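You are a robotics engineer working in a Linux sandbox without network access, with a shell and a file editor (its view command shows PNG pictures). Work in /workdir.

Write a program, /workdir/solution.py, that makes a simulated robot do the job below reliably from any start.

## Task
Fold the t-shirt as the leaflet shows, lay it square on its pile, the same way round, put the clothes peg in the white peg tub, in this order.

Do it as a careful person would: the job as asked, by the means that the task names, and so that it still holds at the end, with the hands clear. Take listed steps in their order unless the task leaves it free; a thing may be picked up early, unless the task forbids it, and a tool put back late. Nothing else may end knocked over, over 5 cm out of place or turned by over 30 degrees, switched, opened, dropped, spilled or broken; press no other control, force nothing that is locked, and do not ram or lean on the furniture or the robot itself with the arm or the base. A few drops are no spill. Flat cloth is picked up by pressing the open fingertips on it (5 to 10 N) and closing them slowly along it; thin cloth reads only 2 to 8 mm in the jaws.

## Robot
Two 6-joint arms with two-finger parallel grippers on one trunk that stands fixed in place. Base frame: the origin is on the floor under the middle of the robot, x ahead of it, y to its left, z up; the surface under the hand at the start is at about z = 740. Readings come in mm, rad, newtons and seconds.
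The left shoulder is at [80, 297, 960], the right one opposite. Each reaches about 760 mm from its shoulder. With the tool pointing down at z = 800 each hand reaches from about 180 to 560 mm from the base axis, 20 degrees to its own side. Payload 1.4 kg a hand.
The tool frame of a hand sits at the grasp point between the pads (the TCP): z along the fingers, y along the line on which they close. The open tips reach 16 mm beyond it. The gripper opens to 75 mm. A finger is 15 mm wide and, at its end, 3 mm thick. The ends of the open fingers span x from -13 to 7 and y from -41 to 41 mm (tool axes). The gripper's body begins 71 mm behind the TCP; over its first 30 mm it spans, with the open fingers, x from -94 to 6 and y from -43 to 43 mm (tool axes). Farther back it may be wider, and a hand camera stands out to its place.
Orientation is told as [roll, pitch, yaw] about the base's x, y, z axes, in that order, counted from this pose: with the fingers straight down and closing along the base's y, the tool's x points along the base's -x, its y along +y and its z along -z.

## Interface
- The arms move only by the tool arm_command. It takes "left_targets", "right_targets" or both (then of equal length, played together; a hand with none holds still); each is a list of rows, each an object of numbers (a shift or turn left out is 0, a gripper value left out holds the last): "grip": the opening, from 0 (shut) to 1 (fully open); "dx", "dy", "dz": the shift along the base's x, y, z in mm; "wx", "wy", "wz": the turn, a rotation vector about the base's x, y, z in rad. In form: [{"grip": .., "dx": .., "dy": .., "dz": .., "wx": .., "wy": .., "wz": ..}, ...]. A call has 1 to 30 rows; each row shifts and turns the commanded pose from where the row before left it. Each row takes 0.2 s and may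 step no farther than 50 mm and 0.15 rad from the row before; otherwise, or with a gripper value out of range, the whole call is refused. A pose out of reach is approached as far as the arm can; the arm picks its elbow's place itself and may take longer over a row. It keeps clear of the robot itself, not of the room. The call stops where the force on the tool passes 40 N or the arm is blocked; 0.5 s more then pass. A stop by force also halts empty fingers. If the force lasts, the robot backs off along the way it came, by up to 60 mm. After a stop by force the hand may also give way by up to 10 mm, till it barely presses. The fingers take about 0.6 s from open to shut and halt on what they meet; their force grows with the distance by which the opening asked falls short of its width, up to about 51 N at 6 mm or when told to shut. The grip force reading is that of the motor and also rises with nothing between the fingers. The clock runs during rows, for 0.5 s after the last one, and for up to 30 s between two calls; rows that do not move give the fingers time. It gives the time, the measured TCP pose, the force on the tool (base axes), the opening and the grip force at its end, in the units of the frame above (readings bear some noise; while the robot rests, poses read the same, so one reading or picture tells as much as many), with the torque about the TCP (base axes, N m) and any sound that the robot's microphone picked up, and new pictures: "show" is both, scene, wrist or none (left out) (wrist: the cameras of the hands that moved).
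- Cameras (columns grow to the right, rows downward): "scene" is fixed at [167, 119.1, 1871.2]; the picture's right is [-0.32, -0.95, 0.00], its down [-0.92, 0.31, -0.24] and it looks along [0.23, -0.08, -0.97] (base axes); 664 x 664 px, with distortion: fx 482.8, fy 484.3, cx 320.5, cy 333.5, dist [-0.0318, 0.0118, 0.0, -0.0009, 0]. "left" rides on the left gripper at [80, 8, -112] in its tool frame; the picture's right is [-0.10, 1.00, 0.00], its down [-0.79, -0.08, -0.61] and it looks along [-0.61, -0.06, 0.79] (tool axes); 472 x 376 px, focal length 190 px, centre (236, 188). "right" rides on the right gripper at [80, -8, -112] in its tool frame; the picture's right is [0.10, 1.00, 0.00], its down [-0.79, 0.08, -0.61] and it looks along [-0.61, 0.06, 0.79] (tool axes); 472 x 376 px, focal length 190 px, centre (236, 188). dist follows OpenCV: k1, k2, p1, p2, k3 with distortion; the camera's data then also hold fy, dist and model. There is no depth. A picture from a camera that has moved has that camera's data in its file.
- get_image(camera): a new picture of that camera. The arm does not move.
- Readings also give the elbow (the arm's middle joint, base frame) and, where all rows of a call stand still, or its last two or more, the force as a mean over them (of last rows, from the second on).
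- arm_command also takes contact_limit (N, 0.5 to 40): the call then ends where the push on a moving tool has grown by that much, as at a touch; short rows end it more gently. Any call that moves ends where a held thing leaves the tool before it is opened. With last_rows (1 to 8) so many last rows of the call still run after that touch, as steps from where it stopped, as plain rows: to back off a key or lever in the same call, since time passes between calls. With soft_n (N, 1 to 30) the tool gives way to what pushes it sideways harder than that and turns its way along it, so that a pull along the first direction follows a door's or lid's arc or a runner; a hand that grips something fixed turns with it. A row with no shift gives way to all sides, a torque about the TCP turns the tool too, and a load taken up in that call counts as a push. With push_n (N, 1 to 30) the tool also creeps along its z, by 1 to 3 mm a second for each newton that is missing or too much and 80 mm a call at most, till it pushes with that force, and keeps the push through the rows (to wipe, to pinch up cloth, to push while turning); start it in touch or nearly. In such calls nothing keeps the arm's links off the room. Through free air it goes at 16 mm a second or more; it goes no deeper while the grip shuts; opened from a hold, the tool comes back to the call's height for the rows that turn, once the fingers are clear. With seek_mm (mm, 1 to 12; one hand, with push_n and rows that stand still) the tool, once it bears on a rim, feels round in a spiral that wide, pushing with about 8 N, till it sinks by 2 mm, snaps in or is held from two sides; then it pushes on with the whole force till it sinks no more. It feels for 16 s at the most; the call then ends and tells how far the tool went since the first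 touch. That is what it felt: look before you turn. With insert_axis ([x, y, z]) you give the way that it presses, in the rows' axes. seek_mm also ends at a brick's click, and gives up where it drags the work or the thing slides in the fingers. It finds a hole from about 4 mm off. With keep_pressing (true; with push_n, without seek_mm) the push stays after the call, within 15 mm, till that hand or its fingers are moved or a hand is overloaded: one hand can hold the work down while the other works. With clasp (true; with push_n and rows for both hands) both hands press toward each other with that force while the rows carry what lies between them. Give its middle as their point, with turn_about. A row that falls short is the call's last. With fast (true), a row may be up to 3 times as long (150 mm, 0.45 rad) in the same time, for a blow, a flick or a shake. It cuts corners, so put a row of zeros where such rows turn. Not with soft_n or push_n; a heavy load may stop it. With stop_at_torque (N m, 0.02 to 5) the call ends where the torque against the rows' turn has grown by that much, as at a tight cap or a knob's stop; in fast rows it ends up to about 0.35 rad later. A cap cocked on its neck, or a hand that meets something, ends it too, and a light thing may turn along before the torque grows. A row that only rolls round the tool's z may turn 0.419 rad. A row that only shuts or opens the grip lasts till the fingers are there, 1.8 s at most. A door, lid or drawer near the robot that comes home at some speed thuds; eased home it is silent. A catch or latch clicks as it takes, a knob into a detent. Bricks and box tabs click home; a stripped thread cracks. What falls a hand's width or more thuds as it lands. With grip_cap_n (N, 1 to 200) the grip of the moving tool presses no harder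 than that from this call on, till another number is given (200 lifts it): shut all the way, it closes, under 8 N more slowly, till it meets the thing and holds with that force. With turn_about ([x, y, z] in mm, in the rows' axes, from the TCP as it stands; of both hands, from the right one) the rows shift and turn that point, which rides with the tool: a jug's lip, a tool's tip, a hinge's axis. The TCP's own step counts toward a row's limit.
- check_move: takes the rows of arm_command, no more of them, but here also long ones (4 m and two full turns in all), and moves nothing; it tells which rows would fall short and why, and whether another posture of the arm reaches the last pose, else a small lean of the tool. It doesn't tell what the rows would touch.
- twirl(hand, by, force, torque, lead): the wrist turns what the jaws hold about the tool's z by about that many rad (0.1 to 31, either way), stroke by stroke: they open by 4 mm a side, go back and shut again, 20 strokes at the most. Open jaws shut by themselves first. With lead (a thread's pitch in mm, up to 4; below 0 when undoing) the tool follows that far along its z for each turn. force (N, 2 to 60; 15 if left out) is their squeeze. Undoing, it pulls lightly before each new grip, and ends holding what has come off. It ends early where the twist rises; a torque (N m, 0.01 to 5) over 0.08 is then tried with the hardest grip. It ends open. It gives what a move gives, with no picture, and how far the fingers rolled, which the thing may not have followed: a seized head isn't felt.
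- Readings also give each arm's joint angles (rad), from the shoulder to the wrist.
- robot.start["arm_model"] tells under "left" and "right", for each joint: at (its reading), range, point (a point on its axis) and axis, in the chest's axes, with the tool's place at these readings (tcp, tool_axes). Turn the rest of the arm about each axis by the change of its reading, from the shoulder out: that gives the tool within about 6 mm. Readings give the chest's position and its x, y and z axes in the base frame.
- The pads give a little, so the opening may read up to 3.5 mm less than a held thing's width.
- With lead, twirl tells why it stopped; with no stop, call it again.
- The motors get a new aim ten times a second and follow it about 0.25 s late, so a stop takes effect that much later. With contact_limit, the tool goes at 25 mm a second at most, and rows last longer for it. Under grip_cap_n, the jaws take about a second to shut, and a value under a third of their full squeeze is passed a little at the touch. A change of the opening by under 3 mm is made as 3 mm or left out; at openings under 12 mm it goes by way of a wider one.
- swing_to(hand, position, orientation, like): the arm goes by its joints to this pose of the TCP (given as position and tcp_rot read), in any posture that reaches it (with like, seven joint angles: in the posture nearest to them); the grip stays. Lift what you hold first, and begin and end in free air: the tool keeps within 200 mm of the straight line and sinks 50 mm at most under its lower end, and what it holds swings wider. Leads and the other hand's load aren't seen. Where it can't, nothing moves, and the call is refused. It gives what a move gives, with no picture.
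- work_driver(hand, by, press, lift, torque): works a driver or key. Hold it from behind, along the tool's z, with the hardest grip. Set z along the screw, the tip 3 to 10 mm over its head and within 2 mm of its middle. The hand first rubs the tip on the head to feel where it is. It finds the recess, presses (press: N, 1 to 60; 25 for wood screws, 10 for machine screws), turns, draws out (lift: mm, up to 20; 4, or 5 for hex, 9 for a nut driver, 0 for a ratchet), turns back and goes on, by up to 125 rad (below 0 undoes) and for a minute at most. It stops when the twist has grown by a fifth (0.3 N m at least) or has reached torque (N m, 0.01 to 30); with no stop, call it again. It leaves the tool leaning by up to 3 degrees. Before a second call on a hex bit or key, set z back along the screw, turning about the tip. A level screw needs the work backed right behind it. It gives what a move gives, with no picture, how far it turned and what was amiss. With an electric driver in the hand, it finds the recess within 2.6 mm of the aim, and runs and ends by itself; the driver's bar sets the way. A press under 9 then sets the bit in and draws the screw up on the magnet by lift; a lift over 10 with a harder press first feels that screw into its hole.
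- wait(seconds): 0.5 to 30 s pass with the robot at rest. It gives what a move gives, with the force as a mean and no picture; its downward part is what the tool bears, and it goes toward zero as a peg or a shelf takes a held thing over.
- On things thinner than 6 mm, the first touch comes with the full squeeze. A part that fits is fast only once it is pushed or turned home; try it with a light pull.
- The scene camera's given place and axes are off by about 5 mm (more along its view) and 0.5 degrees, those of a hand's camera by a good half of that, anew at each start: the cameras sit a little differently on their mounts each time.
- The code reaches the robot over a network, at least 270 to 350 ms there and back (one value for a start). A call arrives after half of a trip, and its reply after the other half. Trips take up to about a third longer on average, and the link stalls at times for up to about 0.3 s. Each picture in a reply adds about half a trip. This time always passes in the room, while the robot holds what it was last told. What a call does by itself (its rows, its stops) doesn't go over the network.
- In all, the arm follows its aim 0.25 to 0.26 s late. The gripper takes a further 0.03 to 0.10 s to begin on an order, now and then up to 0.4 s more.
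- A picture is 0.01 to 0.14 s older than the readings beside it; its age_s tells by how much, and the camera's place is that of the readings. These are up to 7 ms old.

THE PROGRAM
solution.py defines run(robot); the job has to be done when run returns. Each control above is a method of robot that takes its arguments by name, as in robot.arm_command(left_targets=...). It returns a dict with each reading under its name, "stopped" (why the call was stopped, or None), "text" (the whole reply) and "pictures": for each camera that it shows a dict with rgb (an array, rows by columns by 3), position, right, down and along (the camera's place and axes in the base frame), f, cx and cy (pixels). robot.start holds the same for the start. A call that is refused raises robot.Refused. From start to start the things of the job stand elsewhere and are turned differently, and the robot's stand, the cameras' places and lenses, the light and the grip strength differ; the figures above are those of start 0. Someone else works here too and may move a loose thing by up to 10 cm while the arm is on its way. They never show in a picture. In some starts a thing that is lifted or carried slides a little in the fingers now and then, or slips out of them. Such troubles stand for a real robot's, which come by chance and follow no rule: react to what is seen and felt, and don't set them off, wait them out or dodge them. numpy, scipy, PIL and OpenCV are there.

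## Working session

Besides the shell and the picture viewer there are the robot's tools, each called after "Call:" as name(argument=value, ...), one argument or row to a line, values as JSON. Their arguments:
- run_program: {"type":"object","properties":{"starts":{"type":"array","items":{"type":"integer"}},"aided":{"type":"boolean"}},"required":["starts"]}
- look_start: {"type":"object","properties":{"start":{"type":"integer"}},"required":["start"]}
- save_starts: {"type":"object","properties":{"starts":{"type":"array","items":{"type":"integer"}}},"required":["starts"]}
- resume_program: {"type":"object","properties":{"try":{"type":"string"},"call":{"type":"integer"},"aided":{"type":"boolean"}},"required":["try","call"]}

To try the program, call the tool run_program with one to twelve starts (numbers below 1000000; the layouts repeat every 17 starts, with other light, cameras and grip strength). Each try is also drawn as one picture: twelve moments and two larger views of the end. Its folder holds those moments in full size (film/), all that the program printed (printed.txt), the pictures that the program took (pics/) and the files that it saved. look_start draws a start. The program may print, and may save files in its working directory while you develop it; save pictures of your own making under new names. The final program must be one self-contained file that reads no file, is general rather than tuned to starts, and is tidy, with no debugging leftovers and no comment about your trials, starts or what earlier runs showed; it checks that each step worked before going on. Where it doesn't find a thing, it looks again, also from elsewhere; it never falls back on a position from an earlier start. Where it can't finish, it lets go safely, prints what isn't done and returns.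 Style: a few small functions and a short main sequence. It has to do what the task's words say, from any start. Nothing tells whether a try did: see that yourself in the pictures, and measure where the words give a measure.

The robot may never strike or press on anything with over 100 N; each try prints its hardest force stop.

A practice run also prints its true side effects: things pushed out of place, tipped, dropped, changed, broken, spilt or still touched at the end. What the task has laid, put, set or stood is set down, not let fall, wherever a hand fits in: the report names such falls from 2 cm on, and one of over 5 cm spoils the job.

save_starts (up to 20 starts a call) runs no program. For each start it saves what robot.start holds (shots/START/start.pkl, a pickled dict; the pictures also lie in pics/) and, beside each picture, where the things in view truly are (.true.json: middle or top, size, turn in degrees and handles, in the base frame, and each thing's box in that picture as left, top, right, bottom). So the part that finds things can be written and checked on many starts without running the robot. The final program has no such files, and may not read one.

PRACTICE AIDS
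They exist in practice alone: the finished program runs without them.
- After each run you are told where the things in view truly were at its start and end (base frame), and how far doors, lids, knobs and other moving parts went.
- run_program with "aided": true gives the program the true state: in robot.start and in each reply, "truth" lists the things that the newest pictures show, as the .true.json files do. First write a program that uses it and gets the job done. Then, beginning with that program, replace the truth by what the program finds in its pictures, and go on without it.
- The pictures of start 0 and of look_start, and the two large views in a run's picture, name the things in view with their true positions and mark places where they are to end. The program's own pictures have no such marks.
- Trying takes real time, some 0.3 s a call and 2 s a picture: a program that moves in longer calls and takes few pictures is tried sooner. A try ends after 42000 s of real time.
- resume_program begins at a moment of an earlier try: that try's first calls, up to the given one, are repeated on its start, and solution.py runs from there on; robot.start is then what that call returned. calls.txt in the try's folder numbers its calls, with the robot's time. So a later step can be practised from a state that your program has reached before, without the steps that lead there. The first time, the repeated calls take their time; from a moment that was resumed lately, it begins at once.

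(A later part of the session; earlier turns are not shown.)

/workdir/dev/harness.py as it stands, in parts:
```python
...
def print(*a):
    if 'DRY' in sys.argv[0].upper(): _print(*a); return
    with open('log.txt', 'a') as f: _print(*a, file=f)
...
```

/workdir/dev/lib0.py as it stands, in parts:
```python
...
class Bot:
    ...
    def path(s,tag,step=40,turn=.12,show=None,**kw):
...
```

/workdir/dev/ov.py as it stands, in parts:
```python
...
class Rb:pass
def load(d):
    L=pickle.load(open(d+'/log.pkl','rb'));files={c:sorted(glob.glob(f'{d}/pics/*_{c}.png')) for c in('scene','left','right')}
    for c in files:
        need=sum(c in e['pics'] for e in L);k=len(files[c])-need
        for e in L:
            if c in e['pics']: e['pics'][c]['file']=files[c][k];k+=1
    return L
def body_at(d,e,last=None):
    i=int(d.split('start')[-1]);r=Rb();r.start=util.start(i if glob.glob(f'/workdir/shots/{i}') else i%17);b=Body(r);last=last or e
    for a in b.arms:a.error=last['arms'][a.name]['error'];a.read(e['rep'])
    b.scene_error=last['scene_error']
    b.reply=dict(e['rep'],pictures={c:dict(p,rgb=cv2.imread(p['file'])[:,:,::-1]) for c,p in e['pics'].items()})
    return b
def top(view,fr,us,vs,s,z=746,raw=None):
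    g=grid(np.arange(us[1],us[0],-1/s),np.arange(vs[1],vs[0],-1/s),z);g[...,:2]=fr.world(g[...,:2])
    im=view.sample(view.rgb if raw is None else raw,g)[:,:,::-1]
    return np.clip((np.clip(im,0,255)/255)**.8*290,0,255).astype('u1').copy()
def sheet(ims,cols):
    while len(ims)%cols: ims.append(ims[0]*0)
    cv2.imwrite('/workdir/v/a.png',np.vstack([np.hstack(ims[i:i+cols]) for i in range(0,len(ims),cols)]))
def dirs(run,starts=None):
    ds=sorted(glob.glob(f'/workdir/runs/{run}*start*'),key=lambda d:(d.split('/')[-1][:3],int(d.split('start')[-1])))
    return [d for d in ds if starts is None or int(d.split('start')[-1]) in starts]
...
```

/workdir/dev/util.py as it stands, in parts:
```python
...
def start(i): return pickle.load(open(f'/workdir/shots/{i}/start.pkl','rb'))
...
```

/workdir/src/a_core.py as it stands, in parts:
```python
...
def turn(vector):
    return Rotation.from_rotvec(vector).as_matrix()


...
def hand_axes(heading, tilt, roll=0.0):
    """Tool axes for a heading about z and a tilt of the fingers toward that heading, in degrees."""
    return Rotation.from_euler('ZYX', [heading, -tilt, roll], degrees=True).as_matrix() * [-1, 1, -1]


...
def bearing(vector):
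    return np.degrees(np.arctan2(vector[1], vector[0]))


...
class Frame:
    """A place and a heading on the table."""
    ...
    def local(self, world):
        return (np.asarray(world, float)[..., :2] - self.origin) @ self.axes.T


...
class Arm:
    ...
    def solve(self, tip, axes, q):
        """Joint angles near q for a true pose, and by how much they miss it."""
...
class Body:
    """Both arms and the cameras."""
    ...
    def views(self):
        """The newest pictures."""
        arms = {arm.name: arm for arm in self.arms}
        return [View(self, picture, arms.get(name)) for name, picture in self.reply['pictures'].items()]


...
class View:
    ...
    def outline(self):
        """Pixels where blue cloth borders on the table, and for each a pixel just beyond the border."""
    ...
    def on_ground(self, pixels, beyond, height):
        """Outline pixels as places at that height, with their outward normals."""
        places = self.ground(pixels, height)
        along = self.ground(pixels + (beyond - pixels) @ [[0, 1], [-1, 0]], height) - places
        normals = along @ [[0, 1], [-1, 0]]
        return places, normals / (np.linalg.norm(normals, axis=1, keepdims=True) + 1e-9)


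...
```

View /workdir/v/a.png

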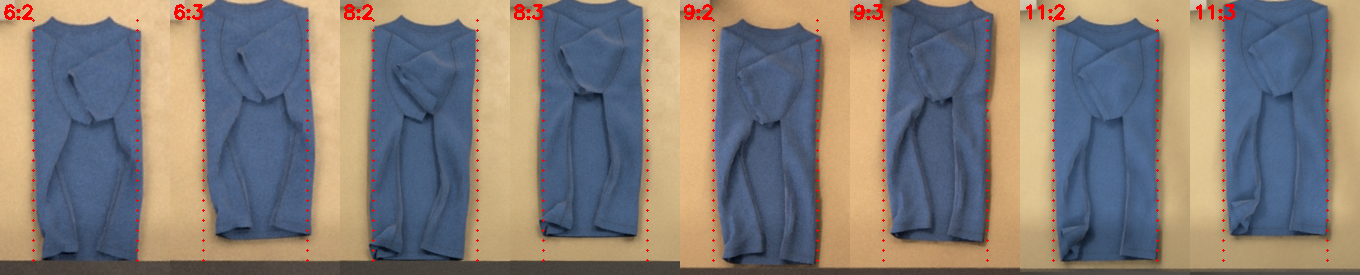

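```bash
cd /workdir; cat > /tmp/k.py <<'E'
import sys;sys.path.insert(0,'/workdir/dev')
from ov import *
np.set_printoptions(precision=0,suppress=True,linewidth=170)
r=Rb();r.start=util.start(0);b=Body(r);L,R=b.arms
def side(s,rho,alpha,spin):
    # fingers inward (-s*y) turned forward by alpha, rho from vertical; spin 0 = camera underneath
    return hand_axes(-s*(90-alpha),rho)@turn([0,0,np.radians(spin)])
for a in (L,R): a.low[5]-=3;a.high[5]+=3
def q(a,tip,ax):
    q0=np.array([-np.radians(bearing(tip[:2]-a.base)),0.8,1.3,0.9,1.57,0]);best=None
    for j in(-1.8,0,1.8):
        q0[5]=j;s=a.solve(tip,ax,q0)
        if best is None or s[1]+abs(s[0][5])*.1<best[1]+abs(best[0][5])*.1:best=s
    return best
print('camera x dir for spin 90',side(1,50,0,90)[:,0].round(2)*100)
for x,y in((215,-16),(215,184),(300,60),(300,184),(380,104),(480,104),(480,-16),(480,184),(480,400),(480,520)):
    for rho in(40,60):
        o=[]
        for al in(-30,0,30,60):
            t=''
            for sp in(90,-90):
                s,m=q(L,np.array([x,y,745.]),side(1,rho,al,sp));t+='%5d%s'%(np.degrees(s[5]),'!' if m>1 or s[2]<.7 else ' ')
            o.append(t)
        print(x,y,rho,'|'.join(o))
E
python /tmp/k.py
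```

```text
camera x dir for spin 90 [100.   0.  -0.]
215 -16 40  -157    17 | -113    52 |  -78    86 |  -43   124 
215 -16 60  -163    12 | -111!   58 |  -78!   86!|  -48   120 
215 184 40   140   -27 |  176!    0 | -141!   30!|  -45!   68!
215 184 60   119   -49 |  143   -23 |  160!   15!|  122! -109!
300 60 40  -187    -5 | -141    29 |  -99    64 |  -64    99 
300 60 60   153   -20 | -140    30 |  -99!   68 |  -68    99!
300 184 40   141   -30 | -180     0 | -130!   35 |  -81!   71!
300 184 60   122   -49 |  157   -16 | -141!   33 |  -69!   64!
380 104 40   157   -18 | -159    15 | -116    51 |  -81    84 
380 104 60   138   -35 | -164    11 | -111    57 |  -82!   85!
480 104 40   153   -20!| -164    12 | -123    48 |  -89    79 
480 104 60   138!  -33!| -168     9 | -116    55 |  -89    82 
480 -16 40   171     0!| -145    29 | -108    62 |  -78    92 
480 -16 60   158    -1!| -140    34 | -104    69 |  -81    91 
480 184 40   142   -30!|  179     0 | -136    36 |  -99    69 
480 184 60   131!  -35!|  167   -10 | -130    41 |  -97    74 
480 400 40   119!  -51!|  143   -30!|  181     1 | -134    37 
480 400 60   119!  -52!|  130!  -35!|  169    -8 | -129    42 
480 520 40   114!  -66!|  134!  -49!|  163   -13!| -153    21 
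480 520 60   116!  -64!|  132!  -47!|  147   -34!| -151    23 
```

```bash
cd /workdir; cat > /tmp/e.py <<'E'
import sys;sys.path.insert(0,'/workdir/dev')
from ov import *
ims=[];s=1.1
for d in dirs('007',[0,10,11,3]):
    L=load(d);i=[k for k,e in enumerate(L) if 'pack' in e.get('notes',{})][0];o,h,size=L[i]['notes']['pack'];fr=Frame(o,h)
    V=[v for e in L[i-1:i+1] for v in body_at(d,e).views()]
    for use in(V[:2],V[2:]):
        im=top(use[0],fr,(-170,170),(-160,160),s,z=746)
        for v,c in zip(use,((0,0,255),(0,255,0))):
            px,be=v.outline();P,N=v.on_ground(px,be,746)
            for p in fr.local(P): cv2.circle(im,(int((160-p[1])*s),int((170-p[0])*s)),0,c,-1)
        ims.append(im)
sheet(ims,4)
E
python /tmp/e.py
```

```text
(no output)
```

View /workdir/v/a.png

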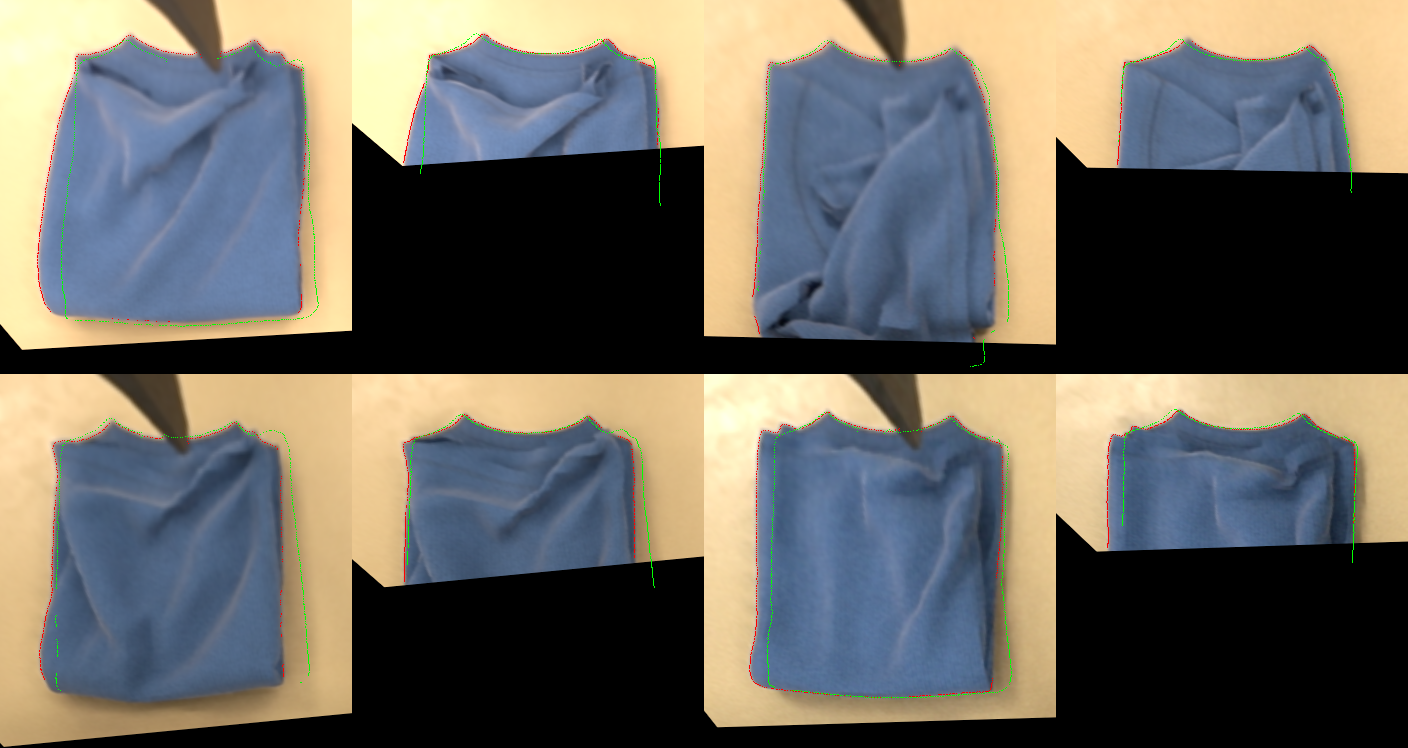

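```bash
cd /workdir && ls . dev src && wc -l src/*.py dev/*.py && cat src/a_core.py
```

```text
.:
dev
pics
runs
shots
solution.py
src
start0
v

dev:
build.py
cal.pkl
dry.py
e1.py
e2.py
fit0.py
fit1.py
fit2.py
fit3.py
fit4.py
fit5.py
flt.awk
fr2.py
fric.py
harness.py
kin.py
lg.py
lib0.py
moved.py
ov.py
ov2.py
pv.py
seq.py
sheet.py
t.py
tcal.py
tr.py
util.py
x1.py
x2.py
x3.py

src:
a_core.py
b_cloth.py
  391 src/a_core.py
  123 src/b_cloth.py
    8 dev/build.py
   52 dev/dry.py
   17 dev/e1.py
   41 dev/e2.py
   46 dev/fit0.py
   24 dev/fit1.py
   39 dev/fit2.py
   36 dev/fit3.py
   29 dev/fit4.py
   17 dev/fit5.py
   23 dev/fr2.py
   20 dev/fric.py
   37 dev/harness.py
   38 dev/kin.py
    9 dev/lg.py
   53 dev/lib0.py
   12 dev/moved.py
   41 dev/ov.py
    8 dev/ov2.py
   12 dev/pv.py
   19 dev/seq.py
   17 dev/sheet.py
   11 dev/t.py
   19 dev/tcal.py
   11 dev/tr.py
   54 dev/util.py
   71 dev/x1.py
  166 dev/x2.py
  173 dev/x3.py
 1617 total
"""Fold the t-shirt as the leaflet shows, lay it on its pile, put the clothes peg in its tub.

Lengths are in mm, in the base frame.  A place on the flat shirt is (u, v): u from the hem toward
the collar, v from the middle toward the robot's left.
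"""
from collections import namedtuple

import cv2
import numpy as np
from scipy.spatial import cKDTree
from scipy.spatial.transform import Rotation

TABLE = 740.0
CLOTH = TABLE + 2
UP = np.array([0.0, 0.0, 1.0])

HALF_SHIRT = np.array([(0, 0), (0, 182), (293, 183), (277, 219), (376, 281), (386, 271), (444, 174),
                       (454, 153), (482, 79), (489, 66), (499, 57), (490, 45), (484, 29), (481, 0)], float)
SHIRT = np.r_[HALF_SHIRT, HALF_SHIRT[-2::-1] * [1, -1]]

JOINTS = [0, 1, 3, 4, 5, 6]
# How far each joint trails its order, going backward and going forward.
LAG = np.radians([[-0.4, -1.4, -0.85, -0.8, -0.75, -0.85], [0.4, 1.25, 0.6, 0.75, 0.7, 0.8]])
STIFFNESS = np.array([80.0, 80, 80, 40, 10, 10])           # N m per rad
# Spread of what the readings get wrong: joint angles, arm base, tool, camera mount.
ARM_SPREAD = np.r_[np.radians([0.6, 1, 1.5, 3, 1.5, 2.5]), [12] * 3, [5] * 3, [0.006] * 3]
SCENE_SPREAD = np.r_[[8] * 3, [0.01] * 3]

Goal = namedtuple('Goal', 'tip axes grip push', defaults=(None, None, None, 0.0))


class Trouble(Exception):
    """A step that did not work and could not be put right."""


# ---------------------------------------------------------------- geometry

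def turn(vector):
    return Rotation.from_rotvec(vector).as_matrix()


def turn_between(axes, wanted):
    return Rotation.from_matrix(wanted @ axes.T).as_rotvec()


def hand_axes(heading, tilt, roll=0.0):
    """Tool axes for a heading about z and a tilt of the fingers toward that heading, in degrees."""
    return Rotation.from_euler('ZYX', [heading, -tilt, roll], degrees=True).as_matrix() * [-1, 1, -1]


def unit(degrees):
    return np.array([np.cos(np.radians(degrees)), np.sin(np.radians(degrees))])


def bearing(vector):
    return np.degrees(np.arctan2(vector[1], vector[0]))


def at(place, height):
    return np.array([place[0], place[1], height], float)


class Frame:
    """A place and a heading on the table."""

    def __init__(self, origin, heading):
        self.origin, self.heading = np.array(origin[:2], float), heading
        self.axes = np.array([unit(heading), unit(heading + 90)])

    def world(self, local):
        return self.origin + np.asarray(local, float) @ self.axes

    def local(self, world):
        return (np.asarray(world, float)[..., :2] - self.origin) @ self.axes.T


# ---------------------------------------------------------------- arms

class Arm:
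    """Kinematics of one arm, with its reading errors and joint friction made up for."""

    def __init__(self, name, start):
        model, chest = start['arm_model'][name], np.array(start['chest position'])
        self.name, self.side = name, 1 if name == 'left' else -1
        self.zero = np.array(model['at'])[JOINTS]
        self.low, self.high = np.array(model['range'])[JOINTS].T + [[0.07], [-0.07]]
        self.low[2] = 0.5
        self.points = np.array(model['point'])[JOINTS] + chest
        self.hinges = np.array(model['axis'])[JOINTS]
        self.hinges /= np.linalg.norm(self.hinges, axis=1)[:, None]
        self.tcp = np.array(model['tcp']) + chest
        self.tool = Rotation.from_matrix(np.array(model['tool_axes']).T).as_matrix()
        self.base = self.points[0, :2]
        self.error = np.zeros(len(ARM_SPREAD))
        self.grip = 1.0
        self.read(start)
        self.restart(False)

    def chain(self, q):
        """The TCP and tool axes as they would be read, and each joint's point and axis."""
        axes, shift, points, hinges = np.eye(3), np.zeros(3), [], []
        for point, hinge, step in zip(self.points, self.hinges, turn(self.hinges * (q - self.zero)[:, None])):
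            points.append(axes @ point + shift)
            hinges.append(axes @ hinge)
            shift, axes = shift + axes @ (point - step @ point), axes @ step
        return axes @ self.tcp + shift, axes @ self.tool, np.array(points), np.array(hinges)

    def true_pose(self, q):
        """Where the lowest point between the fingertips truly is, the tool axes, and their Jacobian."""
        tcp, axes, points, hinges = self.chain(q + self.error[:6])
        tip = tcp + axes @ (self.error[9:12] + [-3 - 7 * np.tanh(6 * axes[2, 0]), 0, 16])
        return tip + self.error[6:9], axes, np.r_[np.cross(hinges, tip - points).T, hinges.T]

    def solve(self, tip, axes, q):
        """Joint angles near q for a true pose, and by how much they miss it."""
        weight = np.array([1, 1, 1, 60, 60, 60.0])
        for _ in range(25):
            now, now_axes, jacobian = self.true_pose(q)
            miss, jacobian = weight * np.r_[tip - now, turn_between(now_axes, axes)], weight[:, None] * jacobian
            for _ in range(3):
                step = np.linalg.solve(jacobian.T @ jacobian + 30 * np.eye(6), jacobian.T @ miss)
                jacobian[:, ((q <= self.low) & (step < 0)) | ((q >= self.high) & (step > 0))] = 0
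            if np.abs(step).max() < 3e-4:
                break
            q = np.clip(q + step / max(1, np.abs(step).max() / 0.4), self.low, self.high)
        return q, np.linalg.norm(miss)

    def reaches(self, tip, axes):
        """Whether the arm takes that pose with its elbow still well bent."""
        q, miss = self.solve(tip, axes, np.array([-np.radians(bearing(tip[:2] - self.base)), 0.8, 1.3, 0.9, 1.57, 0]))
        return miss < 0.5 and q[2] > 0.8

    def tilt_for(self, tips, heading, least=0, most=45, roll=0.0):
        """The smallest tilt with which the arm reaches all these places."""
        return next((tilt for tilt in np.arange(least, most, 4)
                     if all(self.reaches(tip, hand_axes(heading, tilt, roll)) for tip in tips)), most)

    def read(self, reply):
        self.q = np.array(reply[self.name + '_joint angles'])[JOINTS]
        self.width = reply[self.name + '_gripper_width']
        self.squeeze = reply[self.name + '_gripper_force']
        self.tip, self.axes, _ = self.true_pose(self.q)

    def lead(self):
        return self.lag.mean(0) + self.slack * (self.lag[1] - self.lag[0]) / 2

    def restart(self, leading):
        """Go on from the measured pose, which the order either leads as usual or has been set to."""
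        self.lag, self.slack = LAG, self.slack if leading else np.zeros(6)
        self.order, self.aim = self.q + leading * self.lead(), self.q
        self.goal = Goal(self.tip, self.axes, self.grip)

    def next_order(self, goal):
        """The joint order that brings the tool to the goal and presses it down with the goal's push."""
        q, _ = self.solve(goal.tip, goal.axes, self.aim)
        if goal.push:
            q = q - self.true_pose(q)[2][2] * goal.push / 1000 / STIFFNESS
        self.slack = np.clip(self.slack + (q - self.aim) / 0.003, -1, 1)
        self.aim, self.goal = q, goal
        return q + self.lead()

    def learn(self):
        """At rest in free air, what is left between aim and reading goes into the next order."""
        left, edge = self.aim - self.q, np.abs(self.slack) > 0.99
        share = np.where(np.array([[-1], [1]]) * self.slack > 0, 1.0, 0.5)
        self.lag = np.clip(self.lag + edge * share * left, LAG - 0.03, LAG + 0.03)
        self.lag[1] = np.maximum(self.lag[1], self.lag[0] + 0.004)
        self.slack = np.clip(2 * (self.order - self.q - self.lag.mean(0)) / (self.lag[1] - self.lag[0]), -1, 1)
        self.aim = self.q

    def miss(self):
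        return np.linalg.norm(self.tip - self.goal.tip)


def between(first, last, share):
    """The goal part of the way between two goals."""
    return Goal(first.tip + share * (last.tip - first.tip), turn(share * turn_between(first.axes, last.axes)) @ first.axes,
                first.grip + share * (last.grip - first.grip), first.push + share * (last.push - first.push))


def filled(goal, before):
    return Goal(*(old if new is None else new for new, old in zip(goal, before)))


class Body:
    """Both arms and the cameras."""

    def __init__(self, robot):
        self.robot = robot
        self.left, self.right = self.arms = Arm('left', robot.start), Arm('right', robot.start)
        self.scene_error = np.zeros(6)
        self.reply = robot.start

    def plan(self, ways, step):
        """Joint orders and grips for each arm, in steps that one row can take."""
        orders = {arm: [(arm.order, arm.grip)] for arm in ways}
        for goals in zip(*ways.values()):
            legs = {arm: (arm.goal, filled(goal, arm.goal)) for arm, goal in zip(ways, goals)}
            count = max(max(np.linalg.norm(b.tip - a.tip), 320 * np.linalg.norm(turn_between(a.axes, b.axes)))
                        for a, b in legs.values()) / step
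            for share in np.linspace(0, 1, max(1, int(np.ceil(count))) + 1)[1:]:
                ends = {arm: arm.next_order(between(*leg, share)) for arm, leg in legs.items()}
                poses = [(arm.chain(orders[arm][-1][0]), arm.chain(end)) for arm, end in ends.items()]
                parts = 1 + int(max(max(np.linalg.norm(b[0] - a[0]) / 47, np.linalg.norm(turn_between(a[1], b[1])) / 0.142)
                                    for a, b in poses))
                for arm, end in ends.items():
                    orders[arm] += [(q, arm.goal.grip) for q in np.linspace(orders[arm][-1][0], end, parts + 1)[1:]]
        return orders

    def move(self, ways, step=36.0, show='none', settle=False, **options):
        """Lead the arms through their goals together; tells whether they went all the way."""
        orders = self.plan({arm: way + [Goal()] * 2 * settle for arm, way in ways.items()}, step)
        total = len(next(iter(orders.values()))) - 1
        for first in range(0, total, 30):
            rows = {arm.name + '_targets': rows_for(arm, orders[arm][first:first + 31]) for arm in ways}
            self.reply = self.robot.arm_command(**rows, show=show if first + 30 >= total else 'none', **options)
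            for arm in self.arms:
                arm.read(self.reply)
            for arm in ways:
                arm.order, arm.grip = orders[arm][min(first + 30, total)]
            if self.reply['stopped'] or 'out of reach' in self.reply['text']:
                for arm in ways:
                    arm.restart(not self.reply['stopped'])
                return False
        for arm in ways if settle else ():
            arm.learn()
        return True

    def views(self):
        """The newest pictures."""
        arms = {arm.name: arm for arm in self.arms}
        return [View(self, picture, arms.get(name)) for name, picture in self.reply['pictures'].items()]


def rows_for(arm, orders):
    poses = [arm.chain(q)[:2] for q, _ in orders]
    names = 'dx', 'dy', 'dz', 'wx', 'wy', 'wz', 'grip'
    return [dict(zip(names, map(float, [*(b[0] - a[0]), *turn_between(a[1], b[1]), np.clip(grip, 0, 1)])))
            for a, b, (_, grip) in zip(poses, poses[1:], orders[1:])]


# ---------------------------------------------------------------- pictures

class View:
    """One picture, with the place of its camera corrected by the present calibration."""

    def __init__(self, body, picture, arm):
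        self.body, self.arm, self.q = body, arm, None if arm is None else arm.q
        self.rgb = cv2.GaussianBlur(np.asarray(picture['rgb'], np.float32), (0, 0), 0.7)
        self.lens = np.array([[picture['f'], 0, picture['cx']], [0, picture.get('fy', picture['f']), picture['cy']], [0, 0, 1.0]])
        self.distortion = np.array(picture.get('dist', np.zeros(5)), float)
        self.told = np.array(picture['position'], float), np.array([picture[k] for k in ('right', 'down', 'along')], float).T
        self.locate()

    def locate(self):
        """Set the camera's place and axes, and how they would move with each calibration value."""
        place, axes = self.told
        if self.arm is None:
            error = self.body.scene_error
            self.place, self.axes, self.moves = place + error[:3], turn(error[3:]) @ axes, np.eye(6)
            return
        error = self.arm.error
        told_tcp, told_tool = self.arm.chain(self.q)[:2]
        tcp, tool, points, hinges = self.arm.chain(self.q + error[:6])
        place = tcp + tool @ (error[9:12] + told_tool.T @ (place - told_tcp))
        self.place, self.axes = place + error[6:9], tool @ turn(error[12:]) @ told_tool.T @ axes
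        none = np.zeros((3, 3))
        self.moves = np.block([[np.cross(hinges, place - points).T, np.eye(3), tool, none], [hinges.T, none, none, tool]])

    def rays(self, pixels):
        flat = cv2.undistortPoints(np.asarray(pixels, float).reshape(-1, 1, 2), self.lens, self.distortion).reshape(-1, 2)
        return np.c_[flat, np.ones(len(flat))] @ self.axes.T

    def ground(self, pixels, height):
        """Where the pixels lie if they are at that height."""
        rays = self.rays(pixels)
        return (self.place + rays * ((height - self.place[2]) / np.minimum(rays[:, 2:], -0.05)))[:, :2]

    def pixels(self, places):
        x, y, z = np.moveaxis((places - self.place) @ self.axes, -1, 0)
        x, y = x / np.maximum(z, 1e-3), y / np.maximum(z, 1e-3)
        k1, k2, p1, p2, k3 = self.distortion
        r2 = np.minimum(x * x + y * y, 4)
        swell = 1 + r2 * (k1 + r2 * (k2 + r2 * k3))
        x, y = x * swell + 2 * p1 * x * y + p2 * (r2 + 2 * x * x), y * swell + p1 * (r2 + 2 * y * y) + 2 * p2 * x * y
        found = np.stack([self.lens[0, 0] * x + self.lens[0, 2], self.lens[1, 1] * y + self.lens[1, 2]], -1)
        return np.where((z > 1)[..., None], np.clip(found, -99, 9999), -99)

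    def sample(self, image, places):
        """An image of this camera, read at a grid of places."""
        return cv2.remap(image.astype(np.float32), self.pixels(places).astype(np.float32), None, cv2.INTER_LINEAR)

    def blue(self):
        red, _, blue = np.moveaxis(self.rgb, -1, 0)
        return blue > 1.25 * red + 8

    def wood(self):
        red, green, blue = np.moveaxis(self.rgb, -1, 0)
        return (red > 1.2 * blue) & (green > 1.05 * blue) & (red > 90) & (green > 0.68 * red)

    def outline(self):
        """Pixels where blue cloth borders on the table, and for each a pixel just beyond the border."""
        warmth, near = self.rgb[..., 0] - self.rgb[..., 2], np.ones((5, 5), np.uint8)
        level = warmth - (cv2.dilate(warmth, near) + cv2.erode(warmth, near)) / 2
        border = (cv2.dilate(self.blue().astype(np.uint8), near) & cv2.dilate(self.wood().astype(np.uint8), near)) > 0
        border[:3] = border[-3:] = border[:, :3] = border[:, -3:] = False
        found = []
        for step in (1, 0), (0, 1):
            beside = np.roll(level, (-step[1], -step[0]), (0, 1))
            rows, columns = np.nonzero(border & (level * beside < 0))
            share = level[rows, columns] / (level - beside)[rows, columns]
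            found.append(np.c_[columns, rows] + share[:, None] * step)
        found = np.vstack(found)
        slopes = np.stack(np.gradient(cv2.GaussianBlur(warmth, (0, 0), 1.2))[::-1], -1)[tuple(found.round().astype(int).T[::-1])]
        return found, found + slopes / (np.linalg.norm(slopes, axis=1, keepdims=True) + 1e-6)

    def on_ground(self, pixels, beyond, height):
        """Outline pixels as places at that height, with their outward normals."""
        places = self.ground(pixels, height)
        along = self.ground(pixels + (beyond - pixels) @ [[0, 1], [-1, 0]], height) - places
        normals = along @ [[0, 1], [-1, 0]]
        return places, normals / (np.linalg.norm(normals, axis=1, keepdims=True) + 1e-9)


def grid(xs, ys, height):
    return np.stack(np.meshgrid(xs, ys, [float(height)], indexing='ij'), -1)[:, :, 0]


def border_points(polygon):
    """Points every mm along a polygon that runs clockwise, with their outward normals."""
    points, normals = [], []
    for a, b in zip(polygon, polygon[1:]):
        count = int(np.linalg.norm(b - a))
        points.append(np.linspace(a, b, count, endpoint=False))
        normals.append(np.tile(unit(bearing(b - a) + 90), (count, 1)))
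    return np.vstack(points), np.vstack(normals)


def spot_shirt(views):
    """Roughly where the flat shirt lies: the place at which its shape covers most blue and least table."""
    xs, ys = np.arange(60, 900, 5.0), np.arange(-650, 650, 5.0)
    votes = sum((2 if view.arm is None else 1) * view.sample(1.0 * view.blue() - view.wood(), grid(xs, ys, CLOTH))
                for view in views)
    best = []
    for heading in 0, -8, 8:
        shape = np.zeros((120, 130), np.uint8)
        cv2.fillPoly(shape, [(Frame((50, 325), heading).world(SHIRT)[:, ::-1] / 5).round().astype(np.int32)], 1)
        score = cv2.matchTemplate(votes, shape.astype(np.float32), cv2.TM_CCORR) / shape.sum()
        row, column = np.unravel_index(score.argmax(), score.shape)
        best.append((score.max(), xs[row] + 50, ys[column] + 325, heading))
    score, x, y, heading = max(best)
    return Frame((x, y), heading) if score > 0.4 else None


def calibrate(body, views, shirt, reaches):
    """Fit the arms' and cameras' errors and the shirt's place, so that all pictures show its outline there."""
    points, normals = border_points(SHIRT)
    outlines = [[part[::max(1, len(part) // 600)] for part in view.outline()] for view in views]
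    slots = {body.left: slice(3, 18), body.right: slice(18, 33), None: slice(33, 39)}
    spread = np.r_[100, 100, 0.2, ARM_SPREAD, ARM_SPREAD, SCENE_SPREAD]
    for reach in reaches:
        tree = cKDTree(np.c_[points, 3 * reach * normals])
        values = np.r_[0, 0, 0, body.left.error, body.right.error, body.scene_error]
        matrix, vector, matched = np.diag(spread ** -2), -values / spread ** 2, []
        for view, (pixels, beyond) in zip(views, outlines):
            view.locate()
            if not len(pixels):
                matched.append(0)
                continue
            places, facing = view.on_ground(pixels, beyond, CLOTH)
            far, nearest = tree.query(np.c_[shirt.local(places), 3 * reach * facing @ shirt.axes.T])
            normal, lever = normals[nearest] @ shirt.axes, points[nearest] @ shirt.axes
            sight = np.c_[places, np.full(len(places), CLOTH)] - view.place
            pull = np.c_[normal, -(normal * sight[:, :2]).sum(1) / sight[:, 2]]
            rows = np.zeros((len(places), len(values)))
            rows[:, :3] = -np.c_[normal, lever[:, 0] * normal[:, 1] - lever[:, 1] * normal[:, 0]]
            rows[:, slots[view.arm]] = np.c_[pull, np.cross(sight, pull)] @ view.moves
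            blur = np.linalg.norm(sight, axis=1) * np.linalg.norm(pull, axis=1) / view.lens[0, 0]
            weight = (1 + (far / reach) ** 2) ** -2 / (4 * blur ** 2 + reach ** 2)
            matrix += rows.T @ (rows * weight[:, None])
            vector -= rows.T @ (weight * ((places - shirt.origin - lever) * normal).sum(1))
            matched.append(int((far < 4).sum()))
        values += np.linalg.solve(matrix, vector)
        shirt = Frame(shirt.origin + values[:2], shirt.heading + np.degrees(values[2]))
        body.left.error, body.right.error, body.scene_error = (values[slot] for slot in slots.values())
    for view in views:
        view.locate()
    for arm in body.arms:
        arm.tip, arm.axes, _ = arm.true_pose(arm.q)
        arm.goal = Goal(arm.tip, arm.axes, arm.grip)
    return shirt, matched
```

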